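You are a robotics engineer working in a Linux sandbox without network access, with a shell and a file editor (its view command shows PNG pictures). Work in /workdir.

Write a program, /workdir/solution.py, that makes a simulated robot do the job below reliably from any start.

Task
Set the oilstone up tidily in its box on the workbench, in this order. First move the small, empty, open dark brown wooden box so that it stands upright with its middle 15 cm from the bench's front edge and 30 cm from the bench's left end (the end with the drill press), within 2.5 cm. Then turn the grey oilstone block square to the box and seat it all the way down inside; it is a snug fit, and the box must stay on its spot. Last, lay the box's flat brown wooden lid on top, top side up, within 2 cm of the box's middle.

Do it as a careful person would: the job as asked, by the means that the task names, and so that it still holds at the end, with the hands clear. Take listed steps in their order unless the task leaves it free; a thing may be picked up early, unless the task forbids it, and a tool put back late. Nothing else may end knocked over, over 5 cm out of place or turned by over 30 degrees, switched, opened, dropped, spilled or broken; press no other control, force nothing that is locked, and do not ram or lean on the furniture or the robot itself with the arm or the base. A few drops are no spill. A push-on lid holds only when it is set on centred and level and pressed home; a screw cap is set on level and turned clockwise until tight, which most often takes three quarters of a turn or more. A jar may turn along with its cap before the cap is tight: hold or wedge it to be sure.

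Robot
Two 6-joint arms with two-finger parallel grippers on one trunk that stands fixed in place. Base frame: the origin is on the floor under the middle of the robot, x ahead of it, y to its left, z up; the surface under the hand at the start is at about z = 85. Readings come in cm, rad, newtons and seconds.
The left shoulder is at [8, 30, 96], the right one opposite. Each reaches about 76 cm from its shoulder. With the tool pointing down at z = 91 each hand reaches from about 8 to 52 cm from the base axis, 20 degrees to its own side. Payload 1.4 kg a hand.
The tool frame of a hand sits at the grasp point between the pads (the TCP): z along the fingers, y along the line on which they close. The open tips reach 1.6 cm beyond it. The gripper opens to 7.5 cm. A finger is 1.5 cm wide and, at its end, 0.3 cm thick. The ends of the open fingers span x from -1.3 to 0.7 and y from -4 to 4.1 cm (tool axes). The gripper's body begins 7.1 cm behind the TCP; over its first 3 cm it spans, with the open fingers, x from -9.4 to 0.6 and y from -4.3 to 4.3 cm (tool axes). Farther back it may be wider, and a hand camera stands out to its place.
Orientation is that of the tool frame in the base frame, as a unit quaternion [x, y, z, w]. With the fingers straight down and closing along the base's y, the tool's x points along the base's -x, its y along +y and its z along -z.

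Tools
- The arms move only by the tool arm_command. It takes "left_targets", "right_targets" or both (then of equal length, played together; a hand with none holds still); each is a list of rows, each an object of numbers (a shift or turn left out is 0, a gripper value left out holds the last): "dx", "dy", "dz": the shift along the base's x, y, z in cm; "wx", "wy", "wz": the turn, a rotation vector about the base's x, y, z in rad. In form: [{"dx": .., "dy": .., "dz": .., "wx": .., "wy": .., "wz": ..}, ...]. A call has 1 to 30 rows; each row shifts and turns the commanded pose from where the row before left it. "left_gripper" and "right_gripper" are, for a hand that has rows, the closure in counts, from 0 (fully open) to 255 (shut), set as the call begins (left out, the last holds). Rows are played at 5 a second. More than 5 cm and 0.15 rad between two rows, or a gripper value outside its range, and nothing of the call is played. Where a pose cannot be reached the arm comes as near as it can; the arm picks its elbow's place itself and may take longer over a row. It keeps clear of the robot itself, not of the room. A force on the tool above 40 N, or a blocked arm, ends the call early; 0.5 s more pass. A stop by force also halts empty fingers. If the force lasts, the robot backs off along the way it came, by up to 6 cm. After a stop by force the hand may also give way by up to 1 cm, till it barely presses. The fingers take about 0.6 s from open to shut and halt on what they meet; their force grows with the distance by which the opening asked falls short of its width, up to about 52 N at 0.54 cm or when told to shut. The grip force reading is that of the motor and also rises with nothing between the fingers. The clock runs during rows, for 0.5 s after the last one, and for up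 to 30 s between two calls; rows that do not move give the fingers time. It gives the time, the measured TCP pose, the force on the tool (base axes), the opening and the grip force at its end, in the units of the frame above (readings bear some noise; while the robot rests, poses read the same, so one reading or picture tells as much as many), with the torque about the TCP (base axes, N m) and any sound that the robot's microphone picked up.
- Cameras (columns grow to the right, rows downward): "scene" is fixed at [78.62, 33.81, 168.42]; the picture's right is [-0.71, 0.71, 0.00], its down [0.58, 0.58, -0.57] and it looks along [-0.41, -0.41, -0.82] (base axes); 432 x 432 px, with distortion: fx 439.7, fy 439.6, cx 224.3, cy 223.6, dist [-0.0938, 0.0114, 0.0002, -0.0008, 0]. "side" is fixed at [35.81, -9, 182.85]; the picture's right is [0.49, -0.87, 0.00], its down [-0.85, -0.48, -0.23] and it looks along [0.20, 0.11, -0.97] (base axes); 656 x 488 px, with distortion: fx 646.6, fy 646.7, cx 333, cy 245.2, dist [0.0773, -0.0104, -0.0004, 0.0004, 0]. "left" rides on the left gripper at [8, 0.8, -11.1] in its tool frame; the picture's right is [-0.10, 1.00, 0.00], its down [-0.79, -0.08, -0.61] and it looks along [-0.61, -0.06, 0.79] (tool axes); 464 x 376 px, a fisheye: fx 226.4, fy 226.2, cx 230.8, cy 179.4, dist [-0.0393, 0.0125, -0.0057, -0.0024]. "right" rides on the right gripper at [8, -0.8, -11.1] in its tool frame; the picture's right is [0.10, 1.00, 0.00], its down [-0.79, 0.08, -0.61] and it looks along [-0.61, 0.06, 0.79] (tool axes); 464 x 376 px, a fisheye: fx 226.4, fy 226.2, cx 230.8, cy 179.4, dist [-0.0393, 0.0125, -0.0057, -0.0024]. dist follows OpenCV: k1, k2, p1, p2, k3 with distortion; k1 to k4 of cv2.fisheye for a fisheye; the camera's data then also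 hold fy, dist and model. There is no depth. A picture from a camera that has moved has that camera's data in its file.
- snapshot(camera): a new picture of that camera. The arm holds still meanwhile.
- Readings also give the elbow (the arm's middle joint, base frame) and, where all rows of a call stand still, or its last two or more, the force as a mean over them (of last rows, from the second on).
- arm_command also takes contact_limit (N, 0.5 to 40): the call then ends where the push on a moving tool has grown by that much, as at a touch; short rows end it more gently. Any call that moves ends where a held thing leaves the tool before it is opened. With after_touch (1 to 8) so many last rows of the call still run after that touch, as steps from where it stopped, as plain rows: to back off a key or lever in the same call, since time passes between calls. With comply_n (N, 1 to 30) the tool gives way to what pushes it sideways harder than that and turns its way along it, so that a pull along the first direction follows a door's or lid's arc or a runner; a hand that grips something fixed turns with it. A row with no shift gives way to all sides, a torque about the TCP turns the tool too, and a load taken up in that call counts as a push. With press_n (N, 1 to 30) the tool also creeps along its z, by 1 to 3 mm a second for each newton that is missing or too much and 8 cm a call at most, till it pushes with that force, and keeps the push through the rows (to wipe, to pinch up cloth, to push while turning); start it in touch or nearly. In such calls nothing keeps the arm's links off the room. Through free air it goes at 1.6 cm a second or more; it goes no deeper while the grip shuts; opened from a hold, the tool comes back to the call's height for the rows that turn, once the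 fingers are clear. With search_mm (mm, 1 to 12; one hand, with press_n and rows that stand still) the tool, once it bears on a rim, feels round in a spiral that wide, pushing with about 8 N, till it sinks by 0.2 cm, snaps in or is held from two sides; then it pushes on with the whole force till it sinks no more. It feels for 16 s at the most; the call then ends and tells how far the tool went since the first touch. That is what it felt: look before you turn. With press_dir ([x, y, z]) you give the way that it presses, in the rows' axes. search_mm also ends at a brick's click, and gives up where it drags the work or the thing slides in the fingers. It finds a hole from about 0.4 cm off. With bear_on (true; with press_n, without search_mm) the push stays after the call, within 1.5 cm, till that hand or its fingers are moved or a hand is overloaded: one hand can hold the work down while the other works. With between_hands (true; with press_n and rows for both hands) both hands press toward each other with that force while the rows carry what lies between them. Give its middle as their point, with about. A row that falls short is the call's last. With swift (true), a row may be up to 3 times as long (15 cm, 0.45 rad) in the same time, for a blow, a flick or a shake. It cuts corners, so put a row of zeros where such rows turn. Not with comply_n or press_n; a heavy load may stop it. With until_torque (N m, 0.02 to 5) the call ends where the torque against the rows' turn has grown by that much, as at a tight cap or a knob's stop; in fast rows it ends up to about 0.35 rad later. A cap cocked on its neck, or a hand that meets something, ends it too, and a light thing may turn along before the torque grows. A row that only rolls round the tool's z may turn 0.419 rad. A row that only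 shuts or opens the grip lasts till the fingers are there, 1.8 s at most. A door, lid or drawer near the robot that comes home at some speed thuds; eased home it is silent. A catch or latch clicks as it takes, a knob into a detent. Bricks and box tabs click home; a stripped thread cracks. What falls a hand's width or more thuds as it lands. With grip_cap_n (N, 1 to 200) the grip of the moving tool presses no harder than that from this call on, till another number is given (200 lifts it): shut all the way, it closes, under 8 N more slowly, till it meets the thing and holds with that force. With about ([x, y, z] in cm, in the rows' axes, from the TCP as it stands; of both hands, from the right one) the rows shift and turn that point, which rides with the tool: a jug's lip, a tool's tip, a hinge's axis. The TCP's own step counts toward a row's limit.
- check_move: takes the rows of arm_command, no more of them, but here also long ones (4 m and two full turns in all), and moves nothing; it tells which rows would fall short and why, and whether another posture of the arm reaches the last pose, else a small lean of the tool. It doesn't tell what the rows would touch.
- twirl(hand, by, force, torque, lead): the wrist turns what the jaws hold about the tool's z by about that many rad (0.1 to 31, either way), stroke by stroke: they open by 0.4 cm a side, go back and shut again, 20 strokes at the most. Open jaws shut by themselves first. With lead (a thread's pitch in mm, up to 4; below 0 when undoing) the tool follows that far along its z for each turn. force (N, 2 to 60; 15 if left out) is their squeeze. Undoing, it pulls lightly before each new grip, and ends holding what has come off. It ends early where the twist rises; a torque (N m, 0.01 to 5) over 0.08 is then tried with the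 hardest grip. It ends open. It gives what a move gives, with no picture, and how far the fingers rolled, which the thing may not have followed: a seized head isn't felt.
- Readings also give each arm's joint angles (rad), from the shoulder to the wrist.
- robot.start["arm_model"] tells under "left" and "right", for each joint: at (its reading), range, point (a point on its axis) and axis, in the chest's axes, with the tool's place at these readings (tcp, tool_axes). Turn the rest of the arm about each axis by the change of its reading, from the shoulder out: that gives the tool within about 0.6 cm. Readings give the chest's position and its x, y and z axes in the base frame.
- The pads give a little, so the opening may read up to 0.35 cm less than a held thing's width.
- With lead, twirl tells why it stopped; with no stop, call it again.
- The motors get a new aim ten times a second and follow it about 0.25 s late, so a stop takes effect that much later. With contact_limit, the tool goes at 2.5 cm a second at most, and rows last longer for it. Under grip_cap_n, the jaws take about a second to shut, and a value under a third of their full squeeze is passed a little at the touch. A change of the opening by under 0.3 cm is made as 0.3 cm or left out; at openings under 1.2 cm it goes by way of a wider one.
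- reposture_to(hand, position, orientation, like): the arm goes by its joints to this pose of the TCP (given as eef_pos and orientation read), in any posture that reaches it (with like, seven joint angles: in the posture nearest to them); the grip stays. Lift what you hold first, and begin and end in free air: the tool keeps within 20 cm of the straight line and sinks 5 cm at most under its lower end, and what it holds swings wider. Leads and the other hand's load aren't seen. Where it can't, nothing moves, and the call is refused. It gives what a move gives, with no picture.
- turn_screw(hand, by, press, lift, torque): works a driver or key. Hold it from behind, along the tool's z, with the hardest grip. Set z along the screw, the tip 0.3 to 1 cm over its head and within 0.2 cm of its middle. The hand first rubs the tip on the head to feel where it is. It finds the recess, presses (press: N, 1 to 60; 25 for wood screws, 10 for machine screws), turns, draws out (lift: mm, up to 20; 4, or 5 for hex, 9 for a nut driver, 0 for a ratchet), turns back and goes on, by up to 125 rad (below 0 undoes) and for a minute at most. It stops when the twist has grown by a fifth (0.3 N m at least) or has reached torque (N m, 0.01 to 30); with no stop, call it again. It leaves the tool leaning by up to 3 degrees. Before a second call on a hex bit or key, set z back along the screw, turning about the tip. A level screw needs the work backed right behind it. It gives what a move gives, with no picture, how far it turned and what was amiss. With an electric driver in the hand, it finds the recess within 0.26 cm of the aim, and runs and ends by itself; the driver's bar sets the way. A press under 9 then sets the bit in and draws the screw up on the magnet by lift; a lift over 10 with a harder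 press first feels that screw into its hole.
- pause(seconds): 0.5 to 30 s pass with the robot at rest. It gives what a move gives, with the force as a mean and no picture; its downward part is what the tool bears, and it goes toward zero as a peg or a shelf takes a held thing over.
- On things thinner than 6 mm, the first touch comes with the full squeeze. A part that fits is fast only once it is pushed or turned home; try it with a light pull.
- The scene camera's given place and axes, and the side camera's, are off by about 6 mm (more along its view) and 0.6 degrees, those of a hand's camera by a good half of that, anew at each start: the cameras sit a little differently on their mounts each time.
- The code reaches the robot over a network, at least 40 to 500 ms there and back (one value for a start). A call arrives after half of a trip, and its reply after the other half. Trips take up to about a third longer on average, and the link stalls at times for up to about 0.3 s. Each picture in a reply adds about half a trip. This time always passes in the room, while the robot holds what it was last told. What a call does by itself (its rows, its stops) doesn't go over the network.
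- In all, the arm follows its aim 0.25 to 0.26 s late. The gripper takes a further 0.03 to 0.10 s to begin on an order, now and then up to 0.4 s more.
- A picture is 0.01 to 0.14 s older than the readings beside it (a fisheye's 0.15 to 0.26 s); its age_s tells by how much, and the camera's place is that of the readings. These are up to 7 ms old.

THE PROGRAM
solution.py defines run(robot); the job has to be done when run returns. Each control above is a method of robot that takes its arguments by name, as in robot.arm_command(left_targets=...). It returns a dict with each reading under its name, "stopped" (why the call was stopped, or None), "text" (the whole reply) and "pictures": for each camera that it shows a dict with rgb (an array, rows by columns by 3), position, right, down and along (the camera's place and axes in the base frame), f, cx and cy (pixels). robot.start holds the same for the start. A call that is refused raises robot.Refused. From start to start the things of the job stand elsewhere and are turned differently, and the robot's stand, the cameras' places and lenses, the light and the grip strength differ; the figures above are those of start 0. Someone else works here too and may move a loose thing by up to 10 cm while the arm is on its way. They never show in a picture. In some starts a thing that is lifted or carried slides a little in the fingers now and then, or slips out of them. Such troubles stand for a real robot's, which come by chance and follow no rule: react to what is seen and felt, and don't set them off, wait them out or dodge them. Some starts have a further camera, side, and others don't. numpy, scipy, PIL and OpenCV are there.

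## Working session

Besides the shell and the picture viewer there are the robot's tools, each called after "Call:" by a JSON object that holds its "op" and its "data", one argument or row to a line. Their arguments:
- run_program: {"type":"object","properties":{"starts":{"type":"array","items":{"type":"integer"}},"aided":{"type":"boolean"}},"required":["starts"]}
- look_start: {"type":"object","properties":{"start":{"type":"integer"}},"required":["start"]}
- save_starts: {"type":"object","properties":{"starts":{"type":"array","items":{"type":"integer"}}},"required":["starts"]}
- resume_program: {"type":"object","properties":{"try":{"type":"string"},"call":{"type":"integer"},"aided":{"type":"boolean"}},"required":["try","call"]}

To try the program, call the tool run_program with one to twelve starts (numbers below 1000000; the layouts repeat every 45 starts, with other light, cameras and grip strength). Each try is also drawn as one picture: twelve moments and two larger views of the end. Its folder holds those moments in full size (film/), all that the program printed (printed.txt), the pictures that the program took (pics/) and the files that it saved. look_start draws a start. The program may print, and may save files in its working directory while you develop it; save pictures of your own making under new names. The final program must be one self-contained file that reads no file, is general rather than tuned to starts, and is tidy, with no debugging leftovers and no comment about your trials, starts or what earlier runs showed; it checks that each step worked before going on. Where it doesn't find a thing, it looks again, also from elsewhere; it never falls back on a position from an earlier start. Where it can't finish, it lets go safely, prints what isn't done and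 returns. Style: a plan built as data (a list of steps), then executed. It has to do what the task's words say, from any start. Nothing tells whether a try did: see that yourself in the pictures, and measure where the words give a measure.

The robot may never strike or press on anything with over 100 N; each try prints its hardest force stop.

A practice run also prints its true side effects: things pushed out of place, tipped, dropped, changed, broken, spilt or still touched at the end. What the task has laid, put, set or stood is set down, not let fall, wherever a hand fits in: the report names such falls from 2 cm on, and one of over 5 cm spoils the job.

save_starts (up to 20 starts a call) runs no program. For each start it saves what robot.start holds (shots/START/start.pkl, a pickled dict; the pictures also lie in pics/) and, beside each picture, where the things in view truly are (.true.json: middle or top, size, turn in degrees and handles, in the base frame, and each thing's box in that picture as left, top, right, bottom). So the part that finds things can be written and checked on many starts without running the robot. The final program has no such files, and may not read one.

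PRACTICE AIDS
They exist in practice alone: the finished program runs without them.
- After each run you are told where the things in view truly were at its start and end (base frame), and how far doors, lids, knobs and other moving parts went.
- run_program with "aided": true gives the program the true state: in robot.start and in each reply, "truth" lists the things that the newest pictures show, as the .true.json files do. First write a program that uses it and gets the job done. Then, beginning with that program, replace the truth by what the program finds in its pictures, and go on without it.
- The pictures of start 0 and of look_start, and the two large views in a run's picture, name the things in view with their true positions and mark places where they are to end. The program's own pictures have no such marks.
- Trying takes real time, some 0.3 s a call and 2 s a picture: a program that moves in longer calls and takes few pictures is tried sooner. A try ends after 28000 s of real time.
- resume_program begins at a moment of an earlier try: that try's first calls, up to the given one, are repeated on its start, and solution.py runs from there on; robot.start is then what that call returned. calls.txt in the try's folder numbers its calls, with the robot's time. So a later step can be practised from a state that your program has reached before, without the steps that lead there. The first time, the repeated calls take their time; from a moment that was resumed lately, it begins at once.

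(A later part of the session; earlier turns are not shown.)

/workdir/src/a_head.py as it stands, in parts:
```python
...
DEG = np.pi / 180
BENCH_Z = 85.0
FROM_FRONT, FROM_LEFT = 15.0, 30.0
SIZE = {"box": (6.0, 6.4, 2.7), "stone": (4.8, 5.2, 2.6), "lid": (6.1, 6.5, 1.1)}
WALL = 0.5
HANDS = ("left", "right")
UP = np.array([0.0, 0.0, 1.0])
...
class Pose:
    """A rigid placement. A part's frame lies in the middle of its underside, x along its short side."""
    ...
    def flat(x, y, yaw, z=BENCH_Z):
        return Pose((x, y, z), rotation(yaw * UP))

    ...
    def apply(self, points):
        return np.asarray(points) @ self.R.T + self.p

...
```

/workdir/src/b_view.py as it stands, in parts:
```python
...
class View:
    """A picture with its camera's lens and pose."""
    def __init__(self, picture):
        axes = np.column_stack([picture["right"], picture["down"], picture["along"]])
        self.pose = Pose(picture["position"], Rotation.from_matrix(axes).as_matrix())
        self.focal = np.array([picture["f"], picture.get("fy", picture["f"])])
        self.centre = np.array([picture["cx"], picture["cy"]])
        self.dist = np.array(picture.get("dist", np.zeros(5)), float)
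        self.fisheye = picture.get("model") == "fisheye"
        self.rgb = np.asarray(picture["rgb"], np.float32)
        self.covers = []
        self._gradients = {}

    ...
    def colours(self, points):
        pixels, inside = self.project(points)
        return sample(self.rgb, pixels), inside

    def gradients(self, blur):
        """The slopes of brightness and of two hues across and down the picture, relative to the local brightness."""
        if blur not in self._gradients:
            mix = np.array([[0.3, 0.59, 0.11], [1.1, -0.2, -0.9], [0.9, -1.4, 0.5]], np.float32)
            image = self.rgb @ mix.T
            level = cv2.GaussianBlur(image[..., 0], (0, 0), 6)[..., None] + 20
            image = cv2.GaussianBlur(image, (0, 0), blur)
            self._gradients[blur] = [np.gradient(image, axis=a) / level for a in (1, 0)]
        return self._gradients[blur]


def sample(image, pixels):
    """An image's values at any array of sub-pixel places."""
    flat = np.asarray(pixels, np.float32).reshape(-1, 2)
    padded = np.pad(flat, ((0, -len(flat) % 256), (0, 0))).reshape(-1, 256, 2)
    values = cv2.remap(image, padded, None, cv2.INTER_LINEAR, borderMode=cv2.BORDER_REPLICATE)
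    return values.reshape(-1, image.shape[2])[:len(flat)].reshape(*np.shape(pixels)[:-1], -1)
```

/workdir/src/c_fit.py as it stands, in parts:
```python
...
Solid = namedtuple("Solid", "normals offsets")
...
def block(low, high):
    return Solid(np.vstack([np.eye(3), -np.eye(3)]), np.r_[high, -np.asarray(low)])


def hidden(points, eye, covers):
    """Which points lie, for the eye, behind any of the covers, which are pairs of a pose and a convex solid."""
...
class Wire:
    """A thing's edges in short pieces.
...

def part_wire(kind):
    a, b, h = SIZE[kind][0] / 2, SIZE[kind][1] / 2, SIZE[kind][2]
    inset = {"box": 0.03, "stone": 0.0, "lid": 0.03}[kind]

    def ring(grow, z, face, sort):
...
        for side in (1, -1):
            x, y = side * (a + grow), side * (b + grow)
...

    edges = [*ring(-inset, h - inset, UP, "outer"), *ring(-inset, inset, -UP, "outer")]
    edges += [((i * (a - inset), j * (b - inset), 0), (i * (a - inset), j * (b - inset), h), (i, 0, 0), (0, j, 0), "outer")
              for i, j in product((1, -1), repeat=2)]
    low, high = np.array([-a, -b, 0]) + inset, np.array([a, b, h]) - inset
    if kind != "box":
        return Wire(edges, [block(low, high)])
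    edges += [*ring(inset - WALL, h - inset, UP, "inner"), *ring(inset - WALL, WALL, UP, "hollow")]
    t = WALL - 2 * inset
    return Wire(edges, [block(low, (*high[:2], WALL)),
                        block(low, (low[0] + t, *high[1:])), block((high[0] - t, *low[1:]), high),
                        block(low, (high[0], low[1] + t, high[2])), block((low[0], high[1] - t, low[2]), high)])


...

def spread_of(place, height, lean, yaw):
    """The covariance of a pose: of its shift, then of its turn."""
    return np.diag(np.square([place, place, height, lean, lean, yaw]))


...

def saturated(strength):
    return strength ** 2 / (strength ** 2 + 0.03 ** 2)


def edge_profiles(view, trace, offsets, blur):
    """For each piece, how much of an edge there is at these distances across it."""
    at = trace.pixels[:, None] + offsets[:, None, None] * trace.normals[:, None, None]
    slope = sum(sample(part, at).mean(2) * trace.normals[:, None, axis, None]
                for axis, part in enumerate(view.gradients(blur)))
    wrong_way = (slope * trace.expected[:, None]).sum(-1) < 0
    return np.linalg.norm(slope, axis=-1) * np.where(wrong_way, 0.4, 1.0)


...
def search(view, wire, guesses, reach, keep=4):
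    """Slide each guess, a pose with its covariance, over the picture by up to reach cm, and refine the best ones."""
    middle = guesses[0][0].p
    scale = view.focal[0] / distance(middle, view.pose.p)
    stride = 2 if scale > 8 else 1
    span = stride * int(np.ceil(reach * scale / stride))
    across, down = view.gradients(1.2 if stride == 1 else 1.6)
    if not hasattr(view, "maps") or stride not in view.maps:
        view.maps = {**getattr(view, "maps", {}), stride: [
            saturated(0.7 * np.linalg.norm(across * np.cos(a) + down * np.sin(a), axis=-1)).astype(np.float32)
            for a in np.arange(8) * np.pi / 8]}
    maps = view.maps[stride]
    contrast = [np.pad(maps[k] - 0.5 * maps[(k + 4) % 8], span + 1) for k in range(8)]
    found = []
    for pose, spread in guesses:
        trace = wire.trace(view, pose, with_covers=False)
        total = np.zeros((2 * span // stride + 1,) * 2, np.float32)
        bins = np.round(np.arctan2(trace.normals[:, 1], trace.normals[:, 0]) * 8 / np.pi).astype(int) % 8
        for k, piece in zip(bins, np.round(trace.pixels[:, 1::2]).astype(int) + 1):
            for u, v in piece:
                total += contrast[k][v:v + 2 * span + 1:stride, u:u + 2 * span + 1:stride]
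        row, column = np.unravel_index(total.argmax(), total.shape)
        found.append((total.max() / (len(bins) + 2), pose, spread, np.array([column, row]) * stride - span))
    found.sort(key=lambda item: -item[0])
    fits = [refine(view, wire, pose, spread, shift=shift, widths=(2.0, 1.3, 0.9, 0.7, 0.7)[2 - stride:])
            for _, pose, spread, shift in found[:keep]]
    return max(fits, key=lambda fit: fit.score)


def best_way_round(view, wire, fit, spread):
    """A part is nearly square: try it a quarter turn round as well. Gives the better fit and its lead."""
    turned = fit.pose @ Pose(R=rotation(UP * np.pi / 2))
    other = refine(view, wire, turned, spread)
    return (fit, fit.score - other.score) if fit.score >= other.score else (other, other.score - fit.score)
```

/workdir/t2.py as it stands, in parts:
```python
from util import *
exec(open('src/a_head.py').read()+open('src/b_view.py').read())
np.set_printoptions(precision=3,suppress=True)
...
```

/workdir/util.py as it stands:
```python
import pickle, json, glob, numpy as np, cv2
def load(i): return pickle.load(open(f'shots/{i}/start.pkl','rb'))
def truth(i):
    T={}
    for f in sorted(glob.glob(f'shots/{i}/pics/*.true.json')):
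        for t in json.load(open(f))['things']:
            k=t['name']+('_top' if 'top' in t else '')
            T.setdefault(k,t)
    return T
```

```bash
cd /workdir
python3 - <<'E'
s=open('src/c_fit.py').read()
a=s.index('def part_wire'); b=s.index('def spread_of')
s=s[:a]+'''def part_shape(kind, base=0.0):
    """The edges and solids of a part whose underside lies at height base."""
    bevel = 0.0 if kind == "stone" else 0.03
    a, b = SIZE[kind][0] / 2 - bevel, SIZE[kind][1] / 2 - bevel
    foot, top, wall = base + bevel, base + SIZE[kind][2] - bevel, WALL - 2 * bevel

    def ring(inset, z, face, sort):
        sign = 1 if sort == "outer" else -1
        for side in (1, -1):
            x, y = side * (a - inset), side * (b - inset)
            yield (x, -y, z), (x, y, z), face, (sign * side, 0, 0), sort
            yield (-x, y, z), (x, y, z), face, (0, sign * side, 0), sort

    edges = [*ring(0, top, UP, "outer"), *ring(0, foot, -UP, "outer")]
    edges += [((i * a, j * b, foot), (i * a, j * b, top), (i, 0, 0), (0, j, 0), "outer")
              for i, j in product((1, -1), repeat=2)]
    if kind != "box":
        return edges, [block((-a, -b, foot), (a, b, top))]
    edges += [*ring(wall, top, UP, "inner"), *ring(wall, WALL, UP, "hollow")]
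    return edges, [block((-a, -b, foot), (a, b, WALL)),
                   block((-a, -b, foot), (wall - a, b, top)), block((a - wall, -b, foot), (a, b, top)),
                   block((-a, -b, foot), (a, wall - b, top)), block((-a, b - wall, foot), (a, b, top))]


def filled_box_shape():
    """The box with the stone seated in it."""
    (box_edges, box_solids), (stone_edges, stone_solids) = part_shape("box"), part_shape("stone", WALL)
    edges = [edge for edge in box_edges if edge[4] == "outer"]
    edges += [(*edge[:4], "inner") for edge in stone_edges[:4]]
    return edges, box_solids + stone_solids


def open_fingers_wire(opening):
    """The outlines of the two fingers as a hand's camera sees them, in the tool frame."""
    edges = []
    for side in (1, -1):
        face = side * opening / 2
        back = [(0.7, face + side * thick, z) for thick, z in FINGER_BACK]
        far = [(x, face, z) for x, z in FINGER_FAR_EDGE]
        edges += [(a, b, (1, 0, 0), (0, side, 0), "outer") for a, b in zip(back, back[1:])]
        edges += [(a, b, (0, -side, 0), (-0.8, 0, 0.6), "outer") for a, b in zip(far, far[1:])]
        edges.append(((0.7, face - side * 0.05, 1.31), (0.7, face + side * 0.15, 1.31), (1, 0, 0), UP, "outer"))
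    return Wire(edges, [])


def gripper_solids(opening):
    """Generous hulls of the two fingers and of the gripper's body, in the tool frame."""
    fingers = [Solid(np.array([(0, -side, 0), (1, 0, 0), (0, 0, 1), (0, 0, -1), (-1, 0, 0.65), (0, side, 0.32)]),
                     np.array([0.05 - opening / 2, 0.85, 1.75, 8.0, 2.0, opening / 2 + 0.75])) for side in (1, -1)]
    return fingers + [block((-9.4, -6, -20), (0.6, 6, -6.3))]


WIRES = {kind: Wire(*part_shape(kind)) for kind in ("box", "stone", "lid")}
WIRES["filled"] = Wire(*filled_box_shape())


'''+s[b:]
a=s.index('    across, down = view.gradients(1.2 if'); b=s.index('    found = []')
s=s[:a]+'''    contrast = [np.pad(layer, span + 1) for layer in view.edge_maps(1.2 if stride == 1 else 1.6)]
'''+s[b:]
a=s.index('def saturated'); b=s.index('def edge_profiles')
s=s[:a]+s[b:]
open('src/c_fit.py','w').write(s)

s=open('src/b_view.py').read()
s=s.replace("self._gradients = {}","self._gradients, self._edge_maps = {}, {}")
s=s.replace('''        return self._gradients[blur]

''','''        return self._gradients[blur]

    def edge_maps(self, blur):
        """For eight directions, how clearly each pixel lies on an edge that faces that way."""
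        if blur not in self._edge_maps:
            across, down = self.gradients(blur)
            maps = [saturated(0.7 * np.linalg.norm(across * np.cos(a) + down * np.sin(a), axis=-1))
                    for a in np.arange(8) * np.pi / 8]
            self._edge_maps[blur] = [np.float32(maps[k] - 0.5 * maps[k - 4]) for k in range(8)]
        return self._edge_maps[blur]


def saturated(strength):
    return strength ** 2 / (strength ** 2 + 0.03 ** 2)

''')
open('src/b_view.py','w').write(s)

s=open('src/a_head.py').read()
s=s.replace('''"lid": (6.1, 6.5, 1.1)}
WALL = 0.5
''','''"lid": (6.1, 6.5, 1.1), "filled": (6.0, 6.4, 3.1)}
WALL = 0.5
FINGER_BACK = ((0.2, 1.21), (0.43, 0.11), (0.58, -0.99), (1.0, -2.19), (1.58, -3.49), (2.09, -4.79))
FINGER_FAR_EDGE = ((-1.39, 0.61), (-2.22, -0.59), (-3.01, -1.89), (-3.88, -3.19))
''')
open('src/a_head.py','w').write(s)
E
cat > src/d_map.py <<'E'
# ---------------------------------------------------------------- the bench from afar

CELL = 0.25
GRID_X, GRID_Y = np.arange(20, 85, CELL), np.arange(-60, 62, CELL)


def tints(rgb):
    """Brightness, warmth (red over blue) and redness (red over green), as logarithms."""
    r, g, b = np.moveaxis(np.log(rgb + 4), -1, 0)
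    return np.stack([g, r - b, r - g], -1)


class Overhead:
    """A view laid flat on the bench's plane."""

    def __init__(self, view):
        self.view = view
        x, y = np.meshgrid(GRID_X, GRID_Y, indexing="ij")
        points = np.stack([x, y, np.full_like(x, BENCH_Z)], -1)
        rgb, self.inside = view.colours(points)
        self.inside &= ~hidden(points, view.pose.p, view.covers)
        self.tints = tints(cv2.GaussianBlur(rgb, (0, 0), 0.8))
        lit = self.tints[self.inside & (self.tints[..., 0] > np.log(30))]
        self.wood = np.median(lit[lit[:, 1] >= np.percentile(lit[:, 1], 70)], 0) if len(lit) else np.zeros(3)
        self.paleness = np.clip((self.wood[1] - self.tints[..., 1]) / 0.35, -0.3, 1.2)

    def edge(self, origin, outward, length):
        """How far from origin, going outward, the bench's top ends; looked for over that length to either side.

        Gives the distance and how clear the edge is, or None.
        """
        steps, sideways = np.arange(0, 50, CELL), np.arange(-length, length, 2 * CELL)
        xy = origin + steps[:, None, None] * outward + sideways[:, None] * outward[::-1] * (1, -1)
        cells = ((xy - (GRID_X[0], GRID_Y[0])) / CELL)[..., ::-1]
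        layers = np.dstack([self.tints[..., 0] + 1.5 * self.tints[..., 1], self.paleness, self.inside])
        level, pale, inside = np.moveaxis(sample(np.float32(layers), cells), -1, 0)
        wooden, inside = pale < 0.6, inside > 0.99
        seen = inside[:-6] & inside[6:]
        drop = np.where(seen & wooden[:-6], level[1:-5] - level[5:-1], 0)
        count = np.maximum(seen.sum(1), 1)
        support, clearness = (drop > 0.15).sum(1) / count, np.clip(drop, 0, 0.8).sum(1) / count
        wood_beyond = np.array([(wooden & inside)[k + 20:k + 50].sum() / (inside[k + 20:k + 50].sum() + 30)
                                for k in range(len(drop))])
        good = (support > 0.55) & (count >= 8) & (wood_beyond < 0.5)
        peaks = np.flatnonzero(good & (clearness == ndimage.maximum_filter1d(clearness, 5)))
        if not len(peaks):
            return None
        near = slice(max(peaks[0] - 2, 0), peaks[0] + 3)
        return np.average(steps[3:-3][near], weights=clearness[near] ** 2), clearness[peaks[0]]

    def front_edge(self):
        """A point on the bench's front edge and the direction into the bench, or None."""
        origin, found = np.array([65.0, 0.0]), []
        for angle in np.arange(-10, 10.1, 0.5) * DEG:
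            inward = np.array([np.cos(angle), np.sin(angle)])
            edge = self.edge(origin, -inward, 25)
            if edge:
                found.append((edge[1], origin - edge[0] * inward, inward))
        best = max((clearness for clearness, _, _ in found), default=None)
        clear = [line for clearness, *line in found if clearness > 0.95 * best]
        return np.mean(clear, 0) if clear else None

    def corner(self, point, inward):
        """Where the front edge, given by a point and the direction into the bench, meets the left end, or None."""
        leftward = inward[::-1] * (-1, 1)
        edge = self.edge(point + 12 * inward + 10 * leftward, leftward, 11)
        return None if edge is None else point + (10 + edge[0]) * leftward

    def blobs(self, count):
        """The places where a patch of about a part's size stands out from the wood around it."""
        darkness = np.clip((self.wood[0] - self.tints[..., 0]) / 0.7, 0, 1)
        odd = np.where(self.inside, np.maximum(self.paleness, 0.6 * self.paleness + 0.6 * darkness), 0.5)
        inner, near, wide = (cv2.blur(odd, (n, n)) for n in (15, 35, 51))
        stands_out = inner - (wide * 51 ** 2 - near * 35 ** 2) / (51 ** 2 - 35 ** 2)
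        peaks = np.argwhere((stands_out == ndimage.maximum_filter(stands_out, 13)) & (stands_out > 0.2) & self.inside)
        peaks = sorted(peaks, key=lambda cell: -stands_out[tuple(cell)])
        return [(GRID_X[i], GRID_Y[j]) for i, j in peaks[:count]]

    def has_colour_of(self, kind, pose):
        patch = [(x, y, SIZE[kind][2]) for x, y in product(np.linspace(-1.6, 1.6, 5), repeat=2)]
        bright, warmth, redness = np.median(tints(self.view.colours(pose.apply(patch))[0]), 0) - self.wood
        self.last = (bright, warmth, redness)
        if kind in ("stone", "filled"):
            return -1.0 < bright < 0.4 and warmth < -0.25 and redness < -0.11
        return -1.3 < bright < (0.4 if kind == "lid" else 0.0) and warmth < -0.15 and -0.2 < redness < 0.08

    def candidates(self, kinds, spread):
        """All fits of these kinds of part to the blobs, as pairs of kind and fit, the best first."""
        fits, eye = [], self.view.pose.p
        for (x, y), kind in product(self.blobs(12), kinds):
            xy = np.array([x, y]) + (eye[:2] - (x, y)) * SIZE[kind][2] / 2 / (eye[2] - BENCH_Z)
            if self.has_colour_of(kind, Pose.flat(*xy, 0)):
                guesses = [(Pose.flat(*xy, yaw), spread) for yaw in np.arange(0, 180, 7.5) * DEG]
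                fit = search(self.view, WIRES[kind], guesses, 2.2, keep=2)
                fit = best_way_round(self.view, WIRES[kind], fit, spread)[0]
                if self.has_colour_of(kind, fit.pose):
                    fits.append((kind, fit))
        return sorted(fits, key=lambda item: -item[1].score)


E
cat > t7.py <<'E'
from util import *
import sys,time
exec(''.join(open(f).read() for f in sorted(glob.glob('src/[a-d]_*.py'))))
np.set_printoptions(precision=1,suppress=True,linewidth=200)
def job(i):
    s=load(i); T=truth(i); line=f'{i:2d}'; b=T['workbench left end_top']['top']; g=np.array([b[0]+2,b[1]-8])
    for cam in ('scene','side'):
        t=time.time(); P=Overhead(View(s['pictures'][cam])); fe=P.front_edge()
        c=P.corner(*fe) if fe is not None else None
        tb=np.array(T['oilstone box']['centre'][:2]); p0=Pose.flat(*tb,T['oilstone box']['yaw']*DEG); sp=spread_of(2,.15,.5*DEG,10*DEG)
        f=search(P.view,WIRES['box'],[(p0,sp)],2.5)
        if c is None: line+=f' | {cam} front {fe is not None} no corner'.ljust(50); continue
        gg=c+15*fe[1]-30*fe[1][::-1]*(-1,1)
        line+=f' | {cam} abs {gg-g} rel {gg-g-(f.pose.xy-tb)} ang {np.degrees(fe[1][1]):.1f}'.ljust(50)
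    return line
if __name__=='__main__':
    import multiprocessing as mp
    cv2.setNumThreads(1)
    with mp.Pool(2) as p:
        for l in p.imap(job,range(30)): print(l)
E
OMP_NUM_THREADS=1 python3 t7.py
```

```text
 0 | scene front True no corner                      | side abs [ 0.6 -5.9] rel [ 0.  -5.7] ang 0.0   
 1 | scene abs [ 0.6 -1.4] rel [ 0.4 -1.2] ang -0.2  | side abs [0.1 0.5] rel [-0.1 -0.1] ang 0.5     
 2 | scene front True no corner                      | side abs [ 0.4 -0.4] rel [ 0.1 -0.3] ang 0.0   
 3 | scene abs [-0.5  0.9] rel [-0.4  0.7] ang 0.5   | side abs [-0.2  0.1] rel [-0.2  0. ] ang -0.2  
 4 | scene abs [-0.  0.] rel [-0.1  0.2] ang 0.0     | side abs [ 0.3 -0.4] rel [0.1 0.1] ang -0.2    
 5 | scene abs [0.1 0.4] rel [-0.2  0.1] ang 0.0     | side front True no corner                      
 6 | scene abs [0.4 0.2] rel [0.3 0.1] ang -0.7      | side abs [-0.4 -8. ] rel [-0.4 -8.3] ang -0.2  
 7 | scene abs [-0.6  0.5] rel [-0.4  0.4] ang -0.2  | side abs [-0.2 -7.2] rel [-0.5 -7.5] ang -0.7  
 8 | scene abs [-0.6 -1.1] rel [ 0.1 -0.5] ang 0.0   | side abs [0.5 0.2] rel [ 0.1 -0.1] ang 0.2     
 9 | scene abs [ 0.8 -1.4] rel [ 0.2 -0.6] ang -0.5  | side abs [-0.5 -8.6] rel [-0.3 -7.7] ang -0.7  
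10 | scene abs [ 1.8 -0.9] rel [ 0.4 -0.9] ang -0.5  | side front True no corner                      
11 | scene abs [-0.4  1. ] rel [-0.2  1.1] ang 0.5   | side abs [-0.9 -8.9] rel [-0.2 -9.6] ang -0.2  
12 | scene abs [-0.2  0.2] rel [0.  0.3] ang 0.0     | side front True no corner                      
13 | scene abs [1.5 1.5] rel [-0.1  0.9] ang -0.5    | side abs [-0.4  0.5] rel [-0.2  0.3] ang 0.0   
14 | scene abs [ 0.5 -0.2] rel [ 0.3 -0.5] ang 0.2   | side front True no corner                      
15 | scene front False no corner                     | side abs [0.7 0.8] rel [ 0.3 -0.1] ang 0.2     
16 | scene abs [-1.2  0.4] rel [-0.4  0.8] ang 0.5   | side front True no corner                      
17 | scene abs [-0.4 -0.9] rel [ 0.3 -0. ] ang -0.2  | side abs [-0.1 -0.7] rel [ 0.2 -0.4] ang -0.2  
18 | scene abs [0.1 0. ] rel [0.1 0.2] ang -0.5      | side front True no corner                      
19 | scene abs [-0.8 -1.2] rel [-0.1 -0.2] ang 0.0   | side abs [-0.  -0.5] rel [ 0.2 -0.2] ang 0.0   
20 | scene abs [-0. -0.] rel [-0.1  0.2] ang -0.5    | side front True no corner                      
21 | scene abs [-0.2 -2. ] rel [-0.1 -0.2] ang 0.2   | side front True no corner                      
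22 | scene abs [-0.3  0.7] rel [ 0.3 -0.5] ang -0.2  | side front True no corner                      
23 | scene abs [ 0.3 -0.2] rel [ 0.1 -0.3] ang 0.0   | side front True no corner                      
24 | scene abs [-0.2 -0.3] rel [ 0.3 -0.6] ang 0.0   | side abs [ 0.2 -0.5] rel [-0.2 -0.2] ang -0.5  
25 | scene abs [ 0.4 -1. ] rel [ 0.4 -0.9] ang 0.5   | side front True no corner                      
26 | scene abs [-0.  -1.3] rel [ 0.2 -0.7] ang -0.5  | side front True no corner                      
27 | scene abs [-0.  1.] rel [0.  0.1] ang 0.0       | side abs [0.5 0.1] rel [ 0.2 -0.1] ang 0.0     
28 | scene abs [-0.3  1. ] rel [-0.1  0.1] ang 0.2   | side front True no corner                      
29 | scene abs [-0.6 -0.1] rel [-0.1  0.3] ang 0.0   | side front True no corner                      
```

```bash
cd /workdir && ls -la . src runs | head -80 && cat src/a_head.py src/b_view.py
```

```text
.:
total 80
drwxr-xr-x  8 agent agent 4096 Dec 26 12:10 .
drwxr-xr-x 22 root  root  4096 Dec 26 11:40 ..
-rw-r--r--  1 agent agent  898 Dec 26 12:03 dbg.py
-rw-r--r--  1 agent agent 1561 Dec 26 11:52 kin.py
drwxr-xr-x  2 agent agent 4096 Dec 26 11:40 pics
drwxr-xr-x  6 agent agent 4096 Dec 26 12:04 runs
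drwxr-xr-x 32 agent agent 4096 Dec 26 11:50 shots
-rw-r--r--  1 agent agent 2598 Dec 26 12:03 solution.py
drwxr-xr-x  2 agent agent 4096 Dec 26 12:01 src
drwxr-xr-x  3 agent agent 4096 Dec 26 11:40 start0
-rw-r--r--  1 agent agent 1502 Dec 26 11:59 t1.py
-rw-r--r--  1 agent agent 1965 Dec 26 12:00 t2.py
-rw-r--r--  1 agent agent 1172 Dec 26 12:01 t3.py
-rw-r--r--  1 agent agent 2024 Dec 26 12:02 t4.py
-rw-r--r--  1 agent agent 1220 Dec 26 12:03 t5.py
-rw-r--r--  1 agent agent  619 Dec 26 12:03 t6.py
-rw-r--r--  1 agent agent 1059 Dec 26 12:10 t7.py
-rw-r--r--  1 agent agent  342 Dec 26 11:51 util.py
drwxr-xr-x  2 agent agent 4096 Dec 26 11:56 v

runs:
total 24
drwxr-xr-x 6 agent agent 4096 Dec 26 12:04 .
drwxr-xr-x 8 agent agent 4096 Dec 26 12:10 ..
drwxr-xr-x 4 agent agent 4096 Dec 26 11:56 003_start0
drwxr-xr-x 4 agent agent 4096 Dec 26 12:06 004_start1
drwxr-xr-x 4 agent agent 4096 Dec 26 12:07 004_start2
drwxr-xr-x 4 agent agent 4096 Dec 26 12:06 004_start3

src:
total 36
drwxr-xr-x 2 agent agent  4096 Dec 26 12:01 .
drwxr-xr-x 8 agent agent  4096 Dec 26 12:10 ..
-rw-r--r-- 1 agent agent  2544 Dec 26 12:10 a_head.py
-rw-r--r-- 1 agent agent  3530 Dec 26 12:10 b_view.py
-rw-r--r-- 1 agent agent 11011 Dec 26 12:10 c_fit.py
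-rw-r--r-- 1 agent agent  5615 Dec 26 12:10 d_map.py
"""Set the oilstone up in its box: the box onto its spot, the stone into the box, the lid on top.

The fixed cameras give a rough map of the bench. Near a part, its wire model is fitted to the picture
of the hand's camera, which gives the part's place and also how far the hand truly leans and sags.
Lengths are in cm and angles in rad, in the robot's base frame.
"""
from collections import namedtuple
from itertools import product

import cv2
import numpy as np
from scipy import ndimage
from scipy.spatial.transform import Rotation

DEG = np.pi / 180
BENCH_Z = 85.0
FROM_FRONT, FROM_LEFT = 15.0, 30.0
SIZE = {"box": (6.0, 6.4, 2.7), "stone": (4.8, 5.2, 2.6), "lid": (6.1, 6.5, 1.1), "filled": (6.0, 6.4, 3.1)}
WALL = 0.5
FINGER_BACK = ((0.2, 1.21), (0.43, 0.11), (0.58, -0.99), (1.0, -2.19), (1.58, -3.49), (2.09, -4.79))
FINGER_FAR_EDGE = ((-1.39, 0.61), (-2.22, -0.59), (-3.01, -1.89), (-3.88, -3.19))
HANDS = ("left", "right")
UP = np.array([0.0, 0.0, 1.0])


class Setback(Exception):
    """A step went wrong in a way that a fresh look and another attempt may put right."""


# ---------------------------------------------------------------- poses

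def rotation(vector):
    return Rotation.from_rotvec(vector).as_matrix()


def rotvec(matrix):
    return Rotation.from_matrix(matrix).as_rotvec()


def wrap(angle, period=2 * np.pi):
    return (angle + period / 2) % period - period / 2


class Pose:
    """A rigid placement. A part's frame lies in the middle of its underside, x along its short side."""

    def __init__(self, p=(0, 0, 0), R=None):
        self.p = np.array(p, float)
        self.R = np.eye(3) if R is None else np.array(R, float)

    @staticmethod
    def flat(x, y, yaw, z=BENCH_Z):
        return Pose((x, y, z), rotation(yaw * UP))

    def __matmul__(self, other):
        return Pose(self.p + self.R @ other.p, self.R @ other.R)

    def inverse(self):
        return Pose(-self.R.T @ self.p, self.R.T)

    def apply(self, points):
        return np.asarray(points) @ self.R.T + self.p

    def moved(self, shift, turn=(0, 0, 0)):
        return Pose(self.p + shift, rotation(turn) @ self.R)

    def raised(self, height):
        return self.moved(height * UP)

    @property
    def xy(self):
        return self.p[:2]

    @property
    def yaw(self):
        return np.arctan2(self.R[1, 0] - self.R[0, 1], self.R[0, 0] + self.R[1, 1])

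    @property
    def lean(self):
        return np.arccos(np.clip(self.R[2, 2], -1, 1))


def distance(a, b):
    return float(np.linalg.norm(np.asarray(a) - b))


# ---------------------------------------------------------------- pictures

class View:
    """A picture with its camera's lens and pose."""

    def __init__(self, picture):
        axes = np.column_stack([picture["right"], picture["down"], picture["along"]])
        self.pose = Pose(picture["position"], Rotation.from_matrix(axes).as_matrix())
        self.focal = np.array([picture["f"], picture.get("fy", picture["f"])])
        self.centre = np.array([picture["cx"], picture["cy"]])
        self.dist = np.array(picture.get("dist", np.zeros(5)), float)
        self.fisheye = picture.get("model") == "fisheye"
        self.rgb = np.asarray(picture["rgb"], np.float32)
        self.covers = []
        self._gradients, self._edge_maps = {}, {}

    def project(self, points):
        """Pixels of points, and whether they lie within the picture."""
        x, y, z = np.moveaxis((np.asarray(points) - self.pose.p) @ self.pose.R, -1, 0)
        k = self.dist
        if self.fisheye:
            r = np.hypot(x, y) + 1e-9
            angle = np.arctan2(r, z)
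            a2 = np.minimum(angle, 1.2) ** 2
            scale = angle * (1 + a2 * (k[0] + a2 * (k[1] + a2 * (k[2] + a2 * k[3])))) / r
            u, v, ahead = x * scale, y * scale, angle < 1.04
        else:
            x, y = x / np.maximum(z, 1e-3), y / np.maximum(z, 1e-3)
            r2 = np.minimum(x * x + y * y, 1.5)
            scale = 1 + r2 * (k[0] + r2 * (k[1] + r2 * k[4]))
            u = x * scale + 2 * k[2] * x * y + k[3] * (r2 + 2 * x * x)
            v = y * scale + 2 * k[3] * x * y + k[2] * (r2 + 2 * y * y)
            ahead = r2 < 1.5
        pixels = np.stack([u, v], -1) * self.focal + self.centre
        limit = np.array(self.rgb.shape[1::-1]) - 3
        return pixels, ahead & ((pixels > 2) & (pixels < limit)).all(-1)

    def colours(self, points):
        pixels, inside = self.project(points)
        return sample(self.rgb, pixels), inside

    def gradients(self, blur):
        """The slopes of brightness and of two hues across and down the picture, relative to the local brightness."""
        if blur not in self._gradients:
            mix = np.array([[0.3, 0.59, 0.11], [1.1, -0.2, -0.9], [0.9, -1.4, 0.5]], np.float32)
            image = self.rgb @ mix.T
            level = cv2.GaussianBlur(image[..., 0], (0, 0), 6)[..., None] + 20
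            image = cv2.GaussianBlur(image, (0, 0), blur)
            self._gradients[blur] = [np.gradient(image, axis=a) / level for a in (1, 0)]
        return self._gradients[blur]

    def edge_maps(self, blur):
        """For eight directions, how clearly each pixel lies on an edge that faces that way."""
        if blur not in self._edge_maps:
            across, down = self.gradients(blur)
            maps = [saturated(0.7 * np.linalg.norm(across * np.cos(a) + down * np.sin(a), axis=-1))
                    for a in np.arange(8) * np.pi / 8]
            self._edge_maps[blur] = [np.float32(maps[k] - 0.5 * maps[k - 4]) for k in range(8)]
        return self._edge_maps[blur]


def saturated(strength):
    return strength ** 2 / (strength ** 2 + 0.03 ** 2)


def sample(image, pixels):
    """An image's values at any array of sub-pixel places."""
    flat = np.asarray(pixels, np.float32).reshape(-1, 2)
    padded = np.pad(flat, ((0, -len(flat) % 256), (0, 0))).reshape(-1, 256, 2)
    values = cv2.remap(image, padded, None, cv2.INTER_LINEAR, borderMode=cv2.BORDER_REPLICATE)
    return values.reshape(-1, image.shape[2])[:len(flat)].reshape(*np.shape(pixels)[:-1], -1)
```

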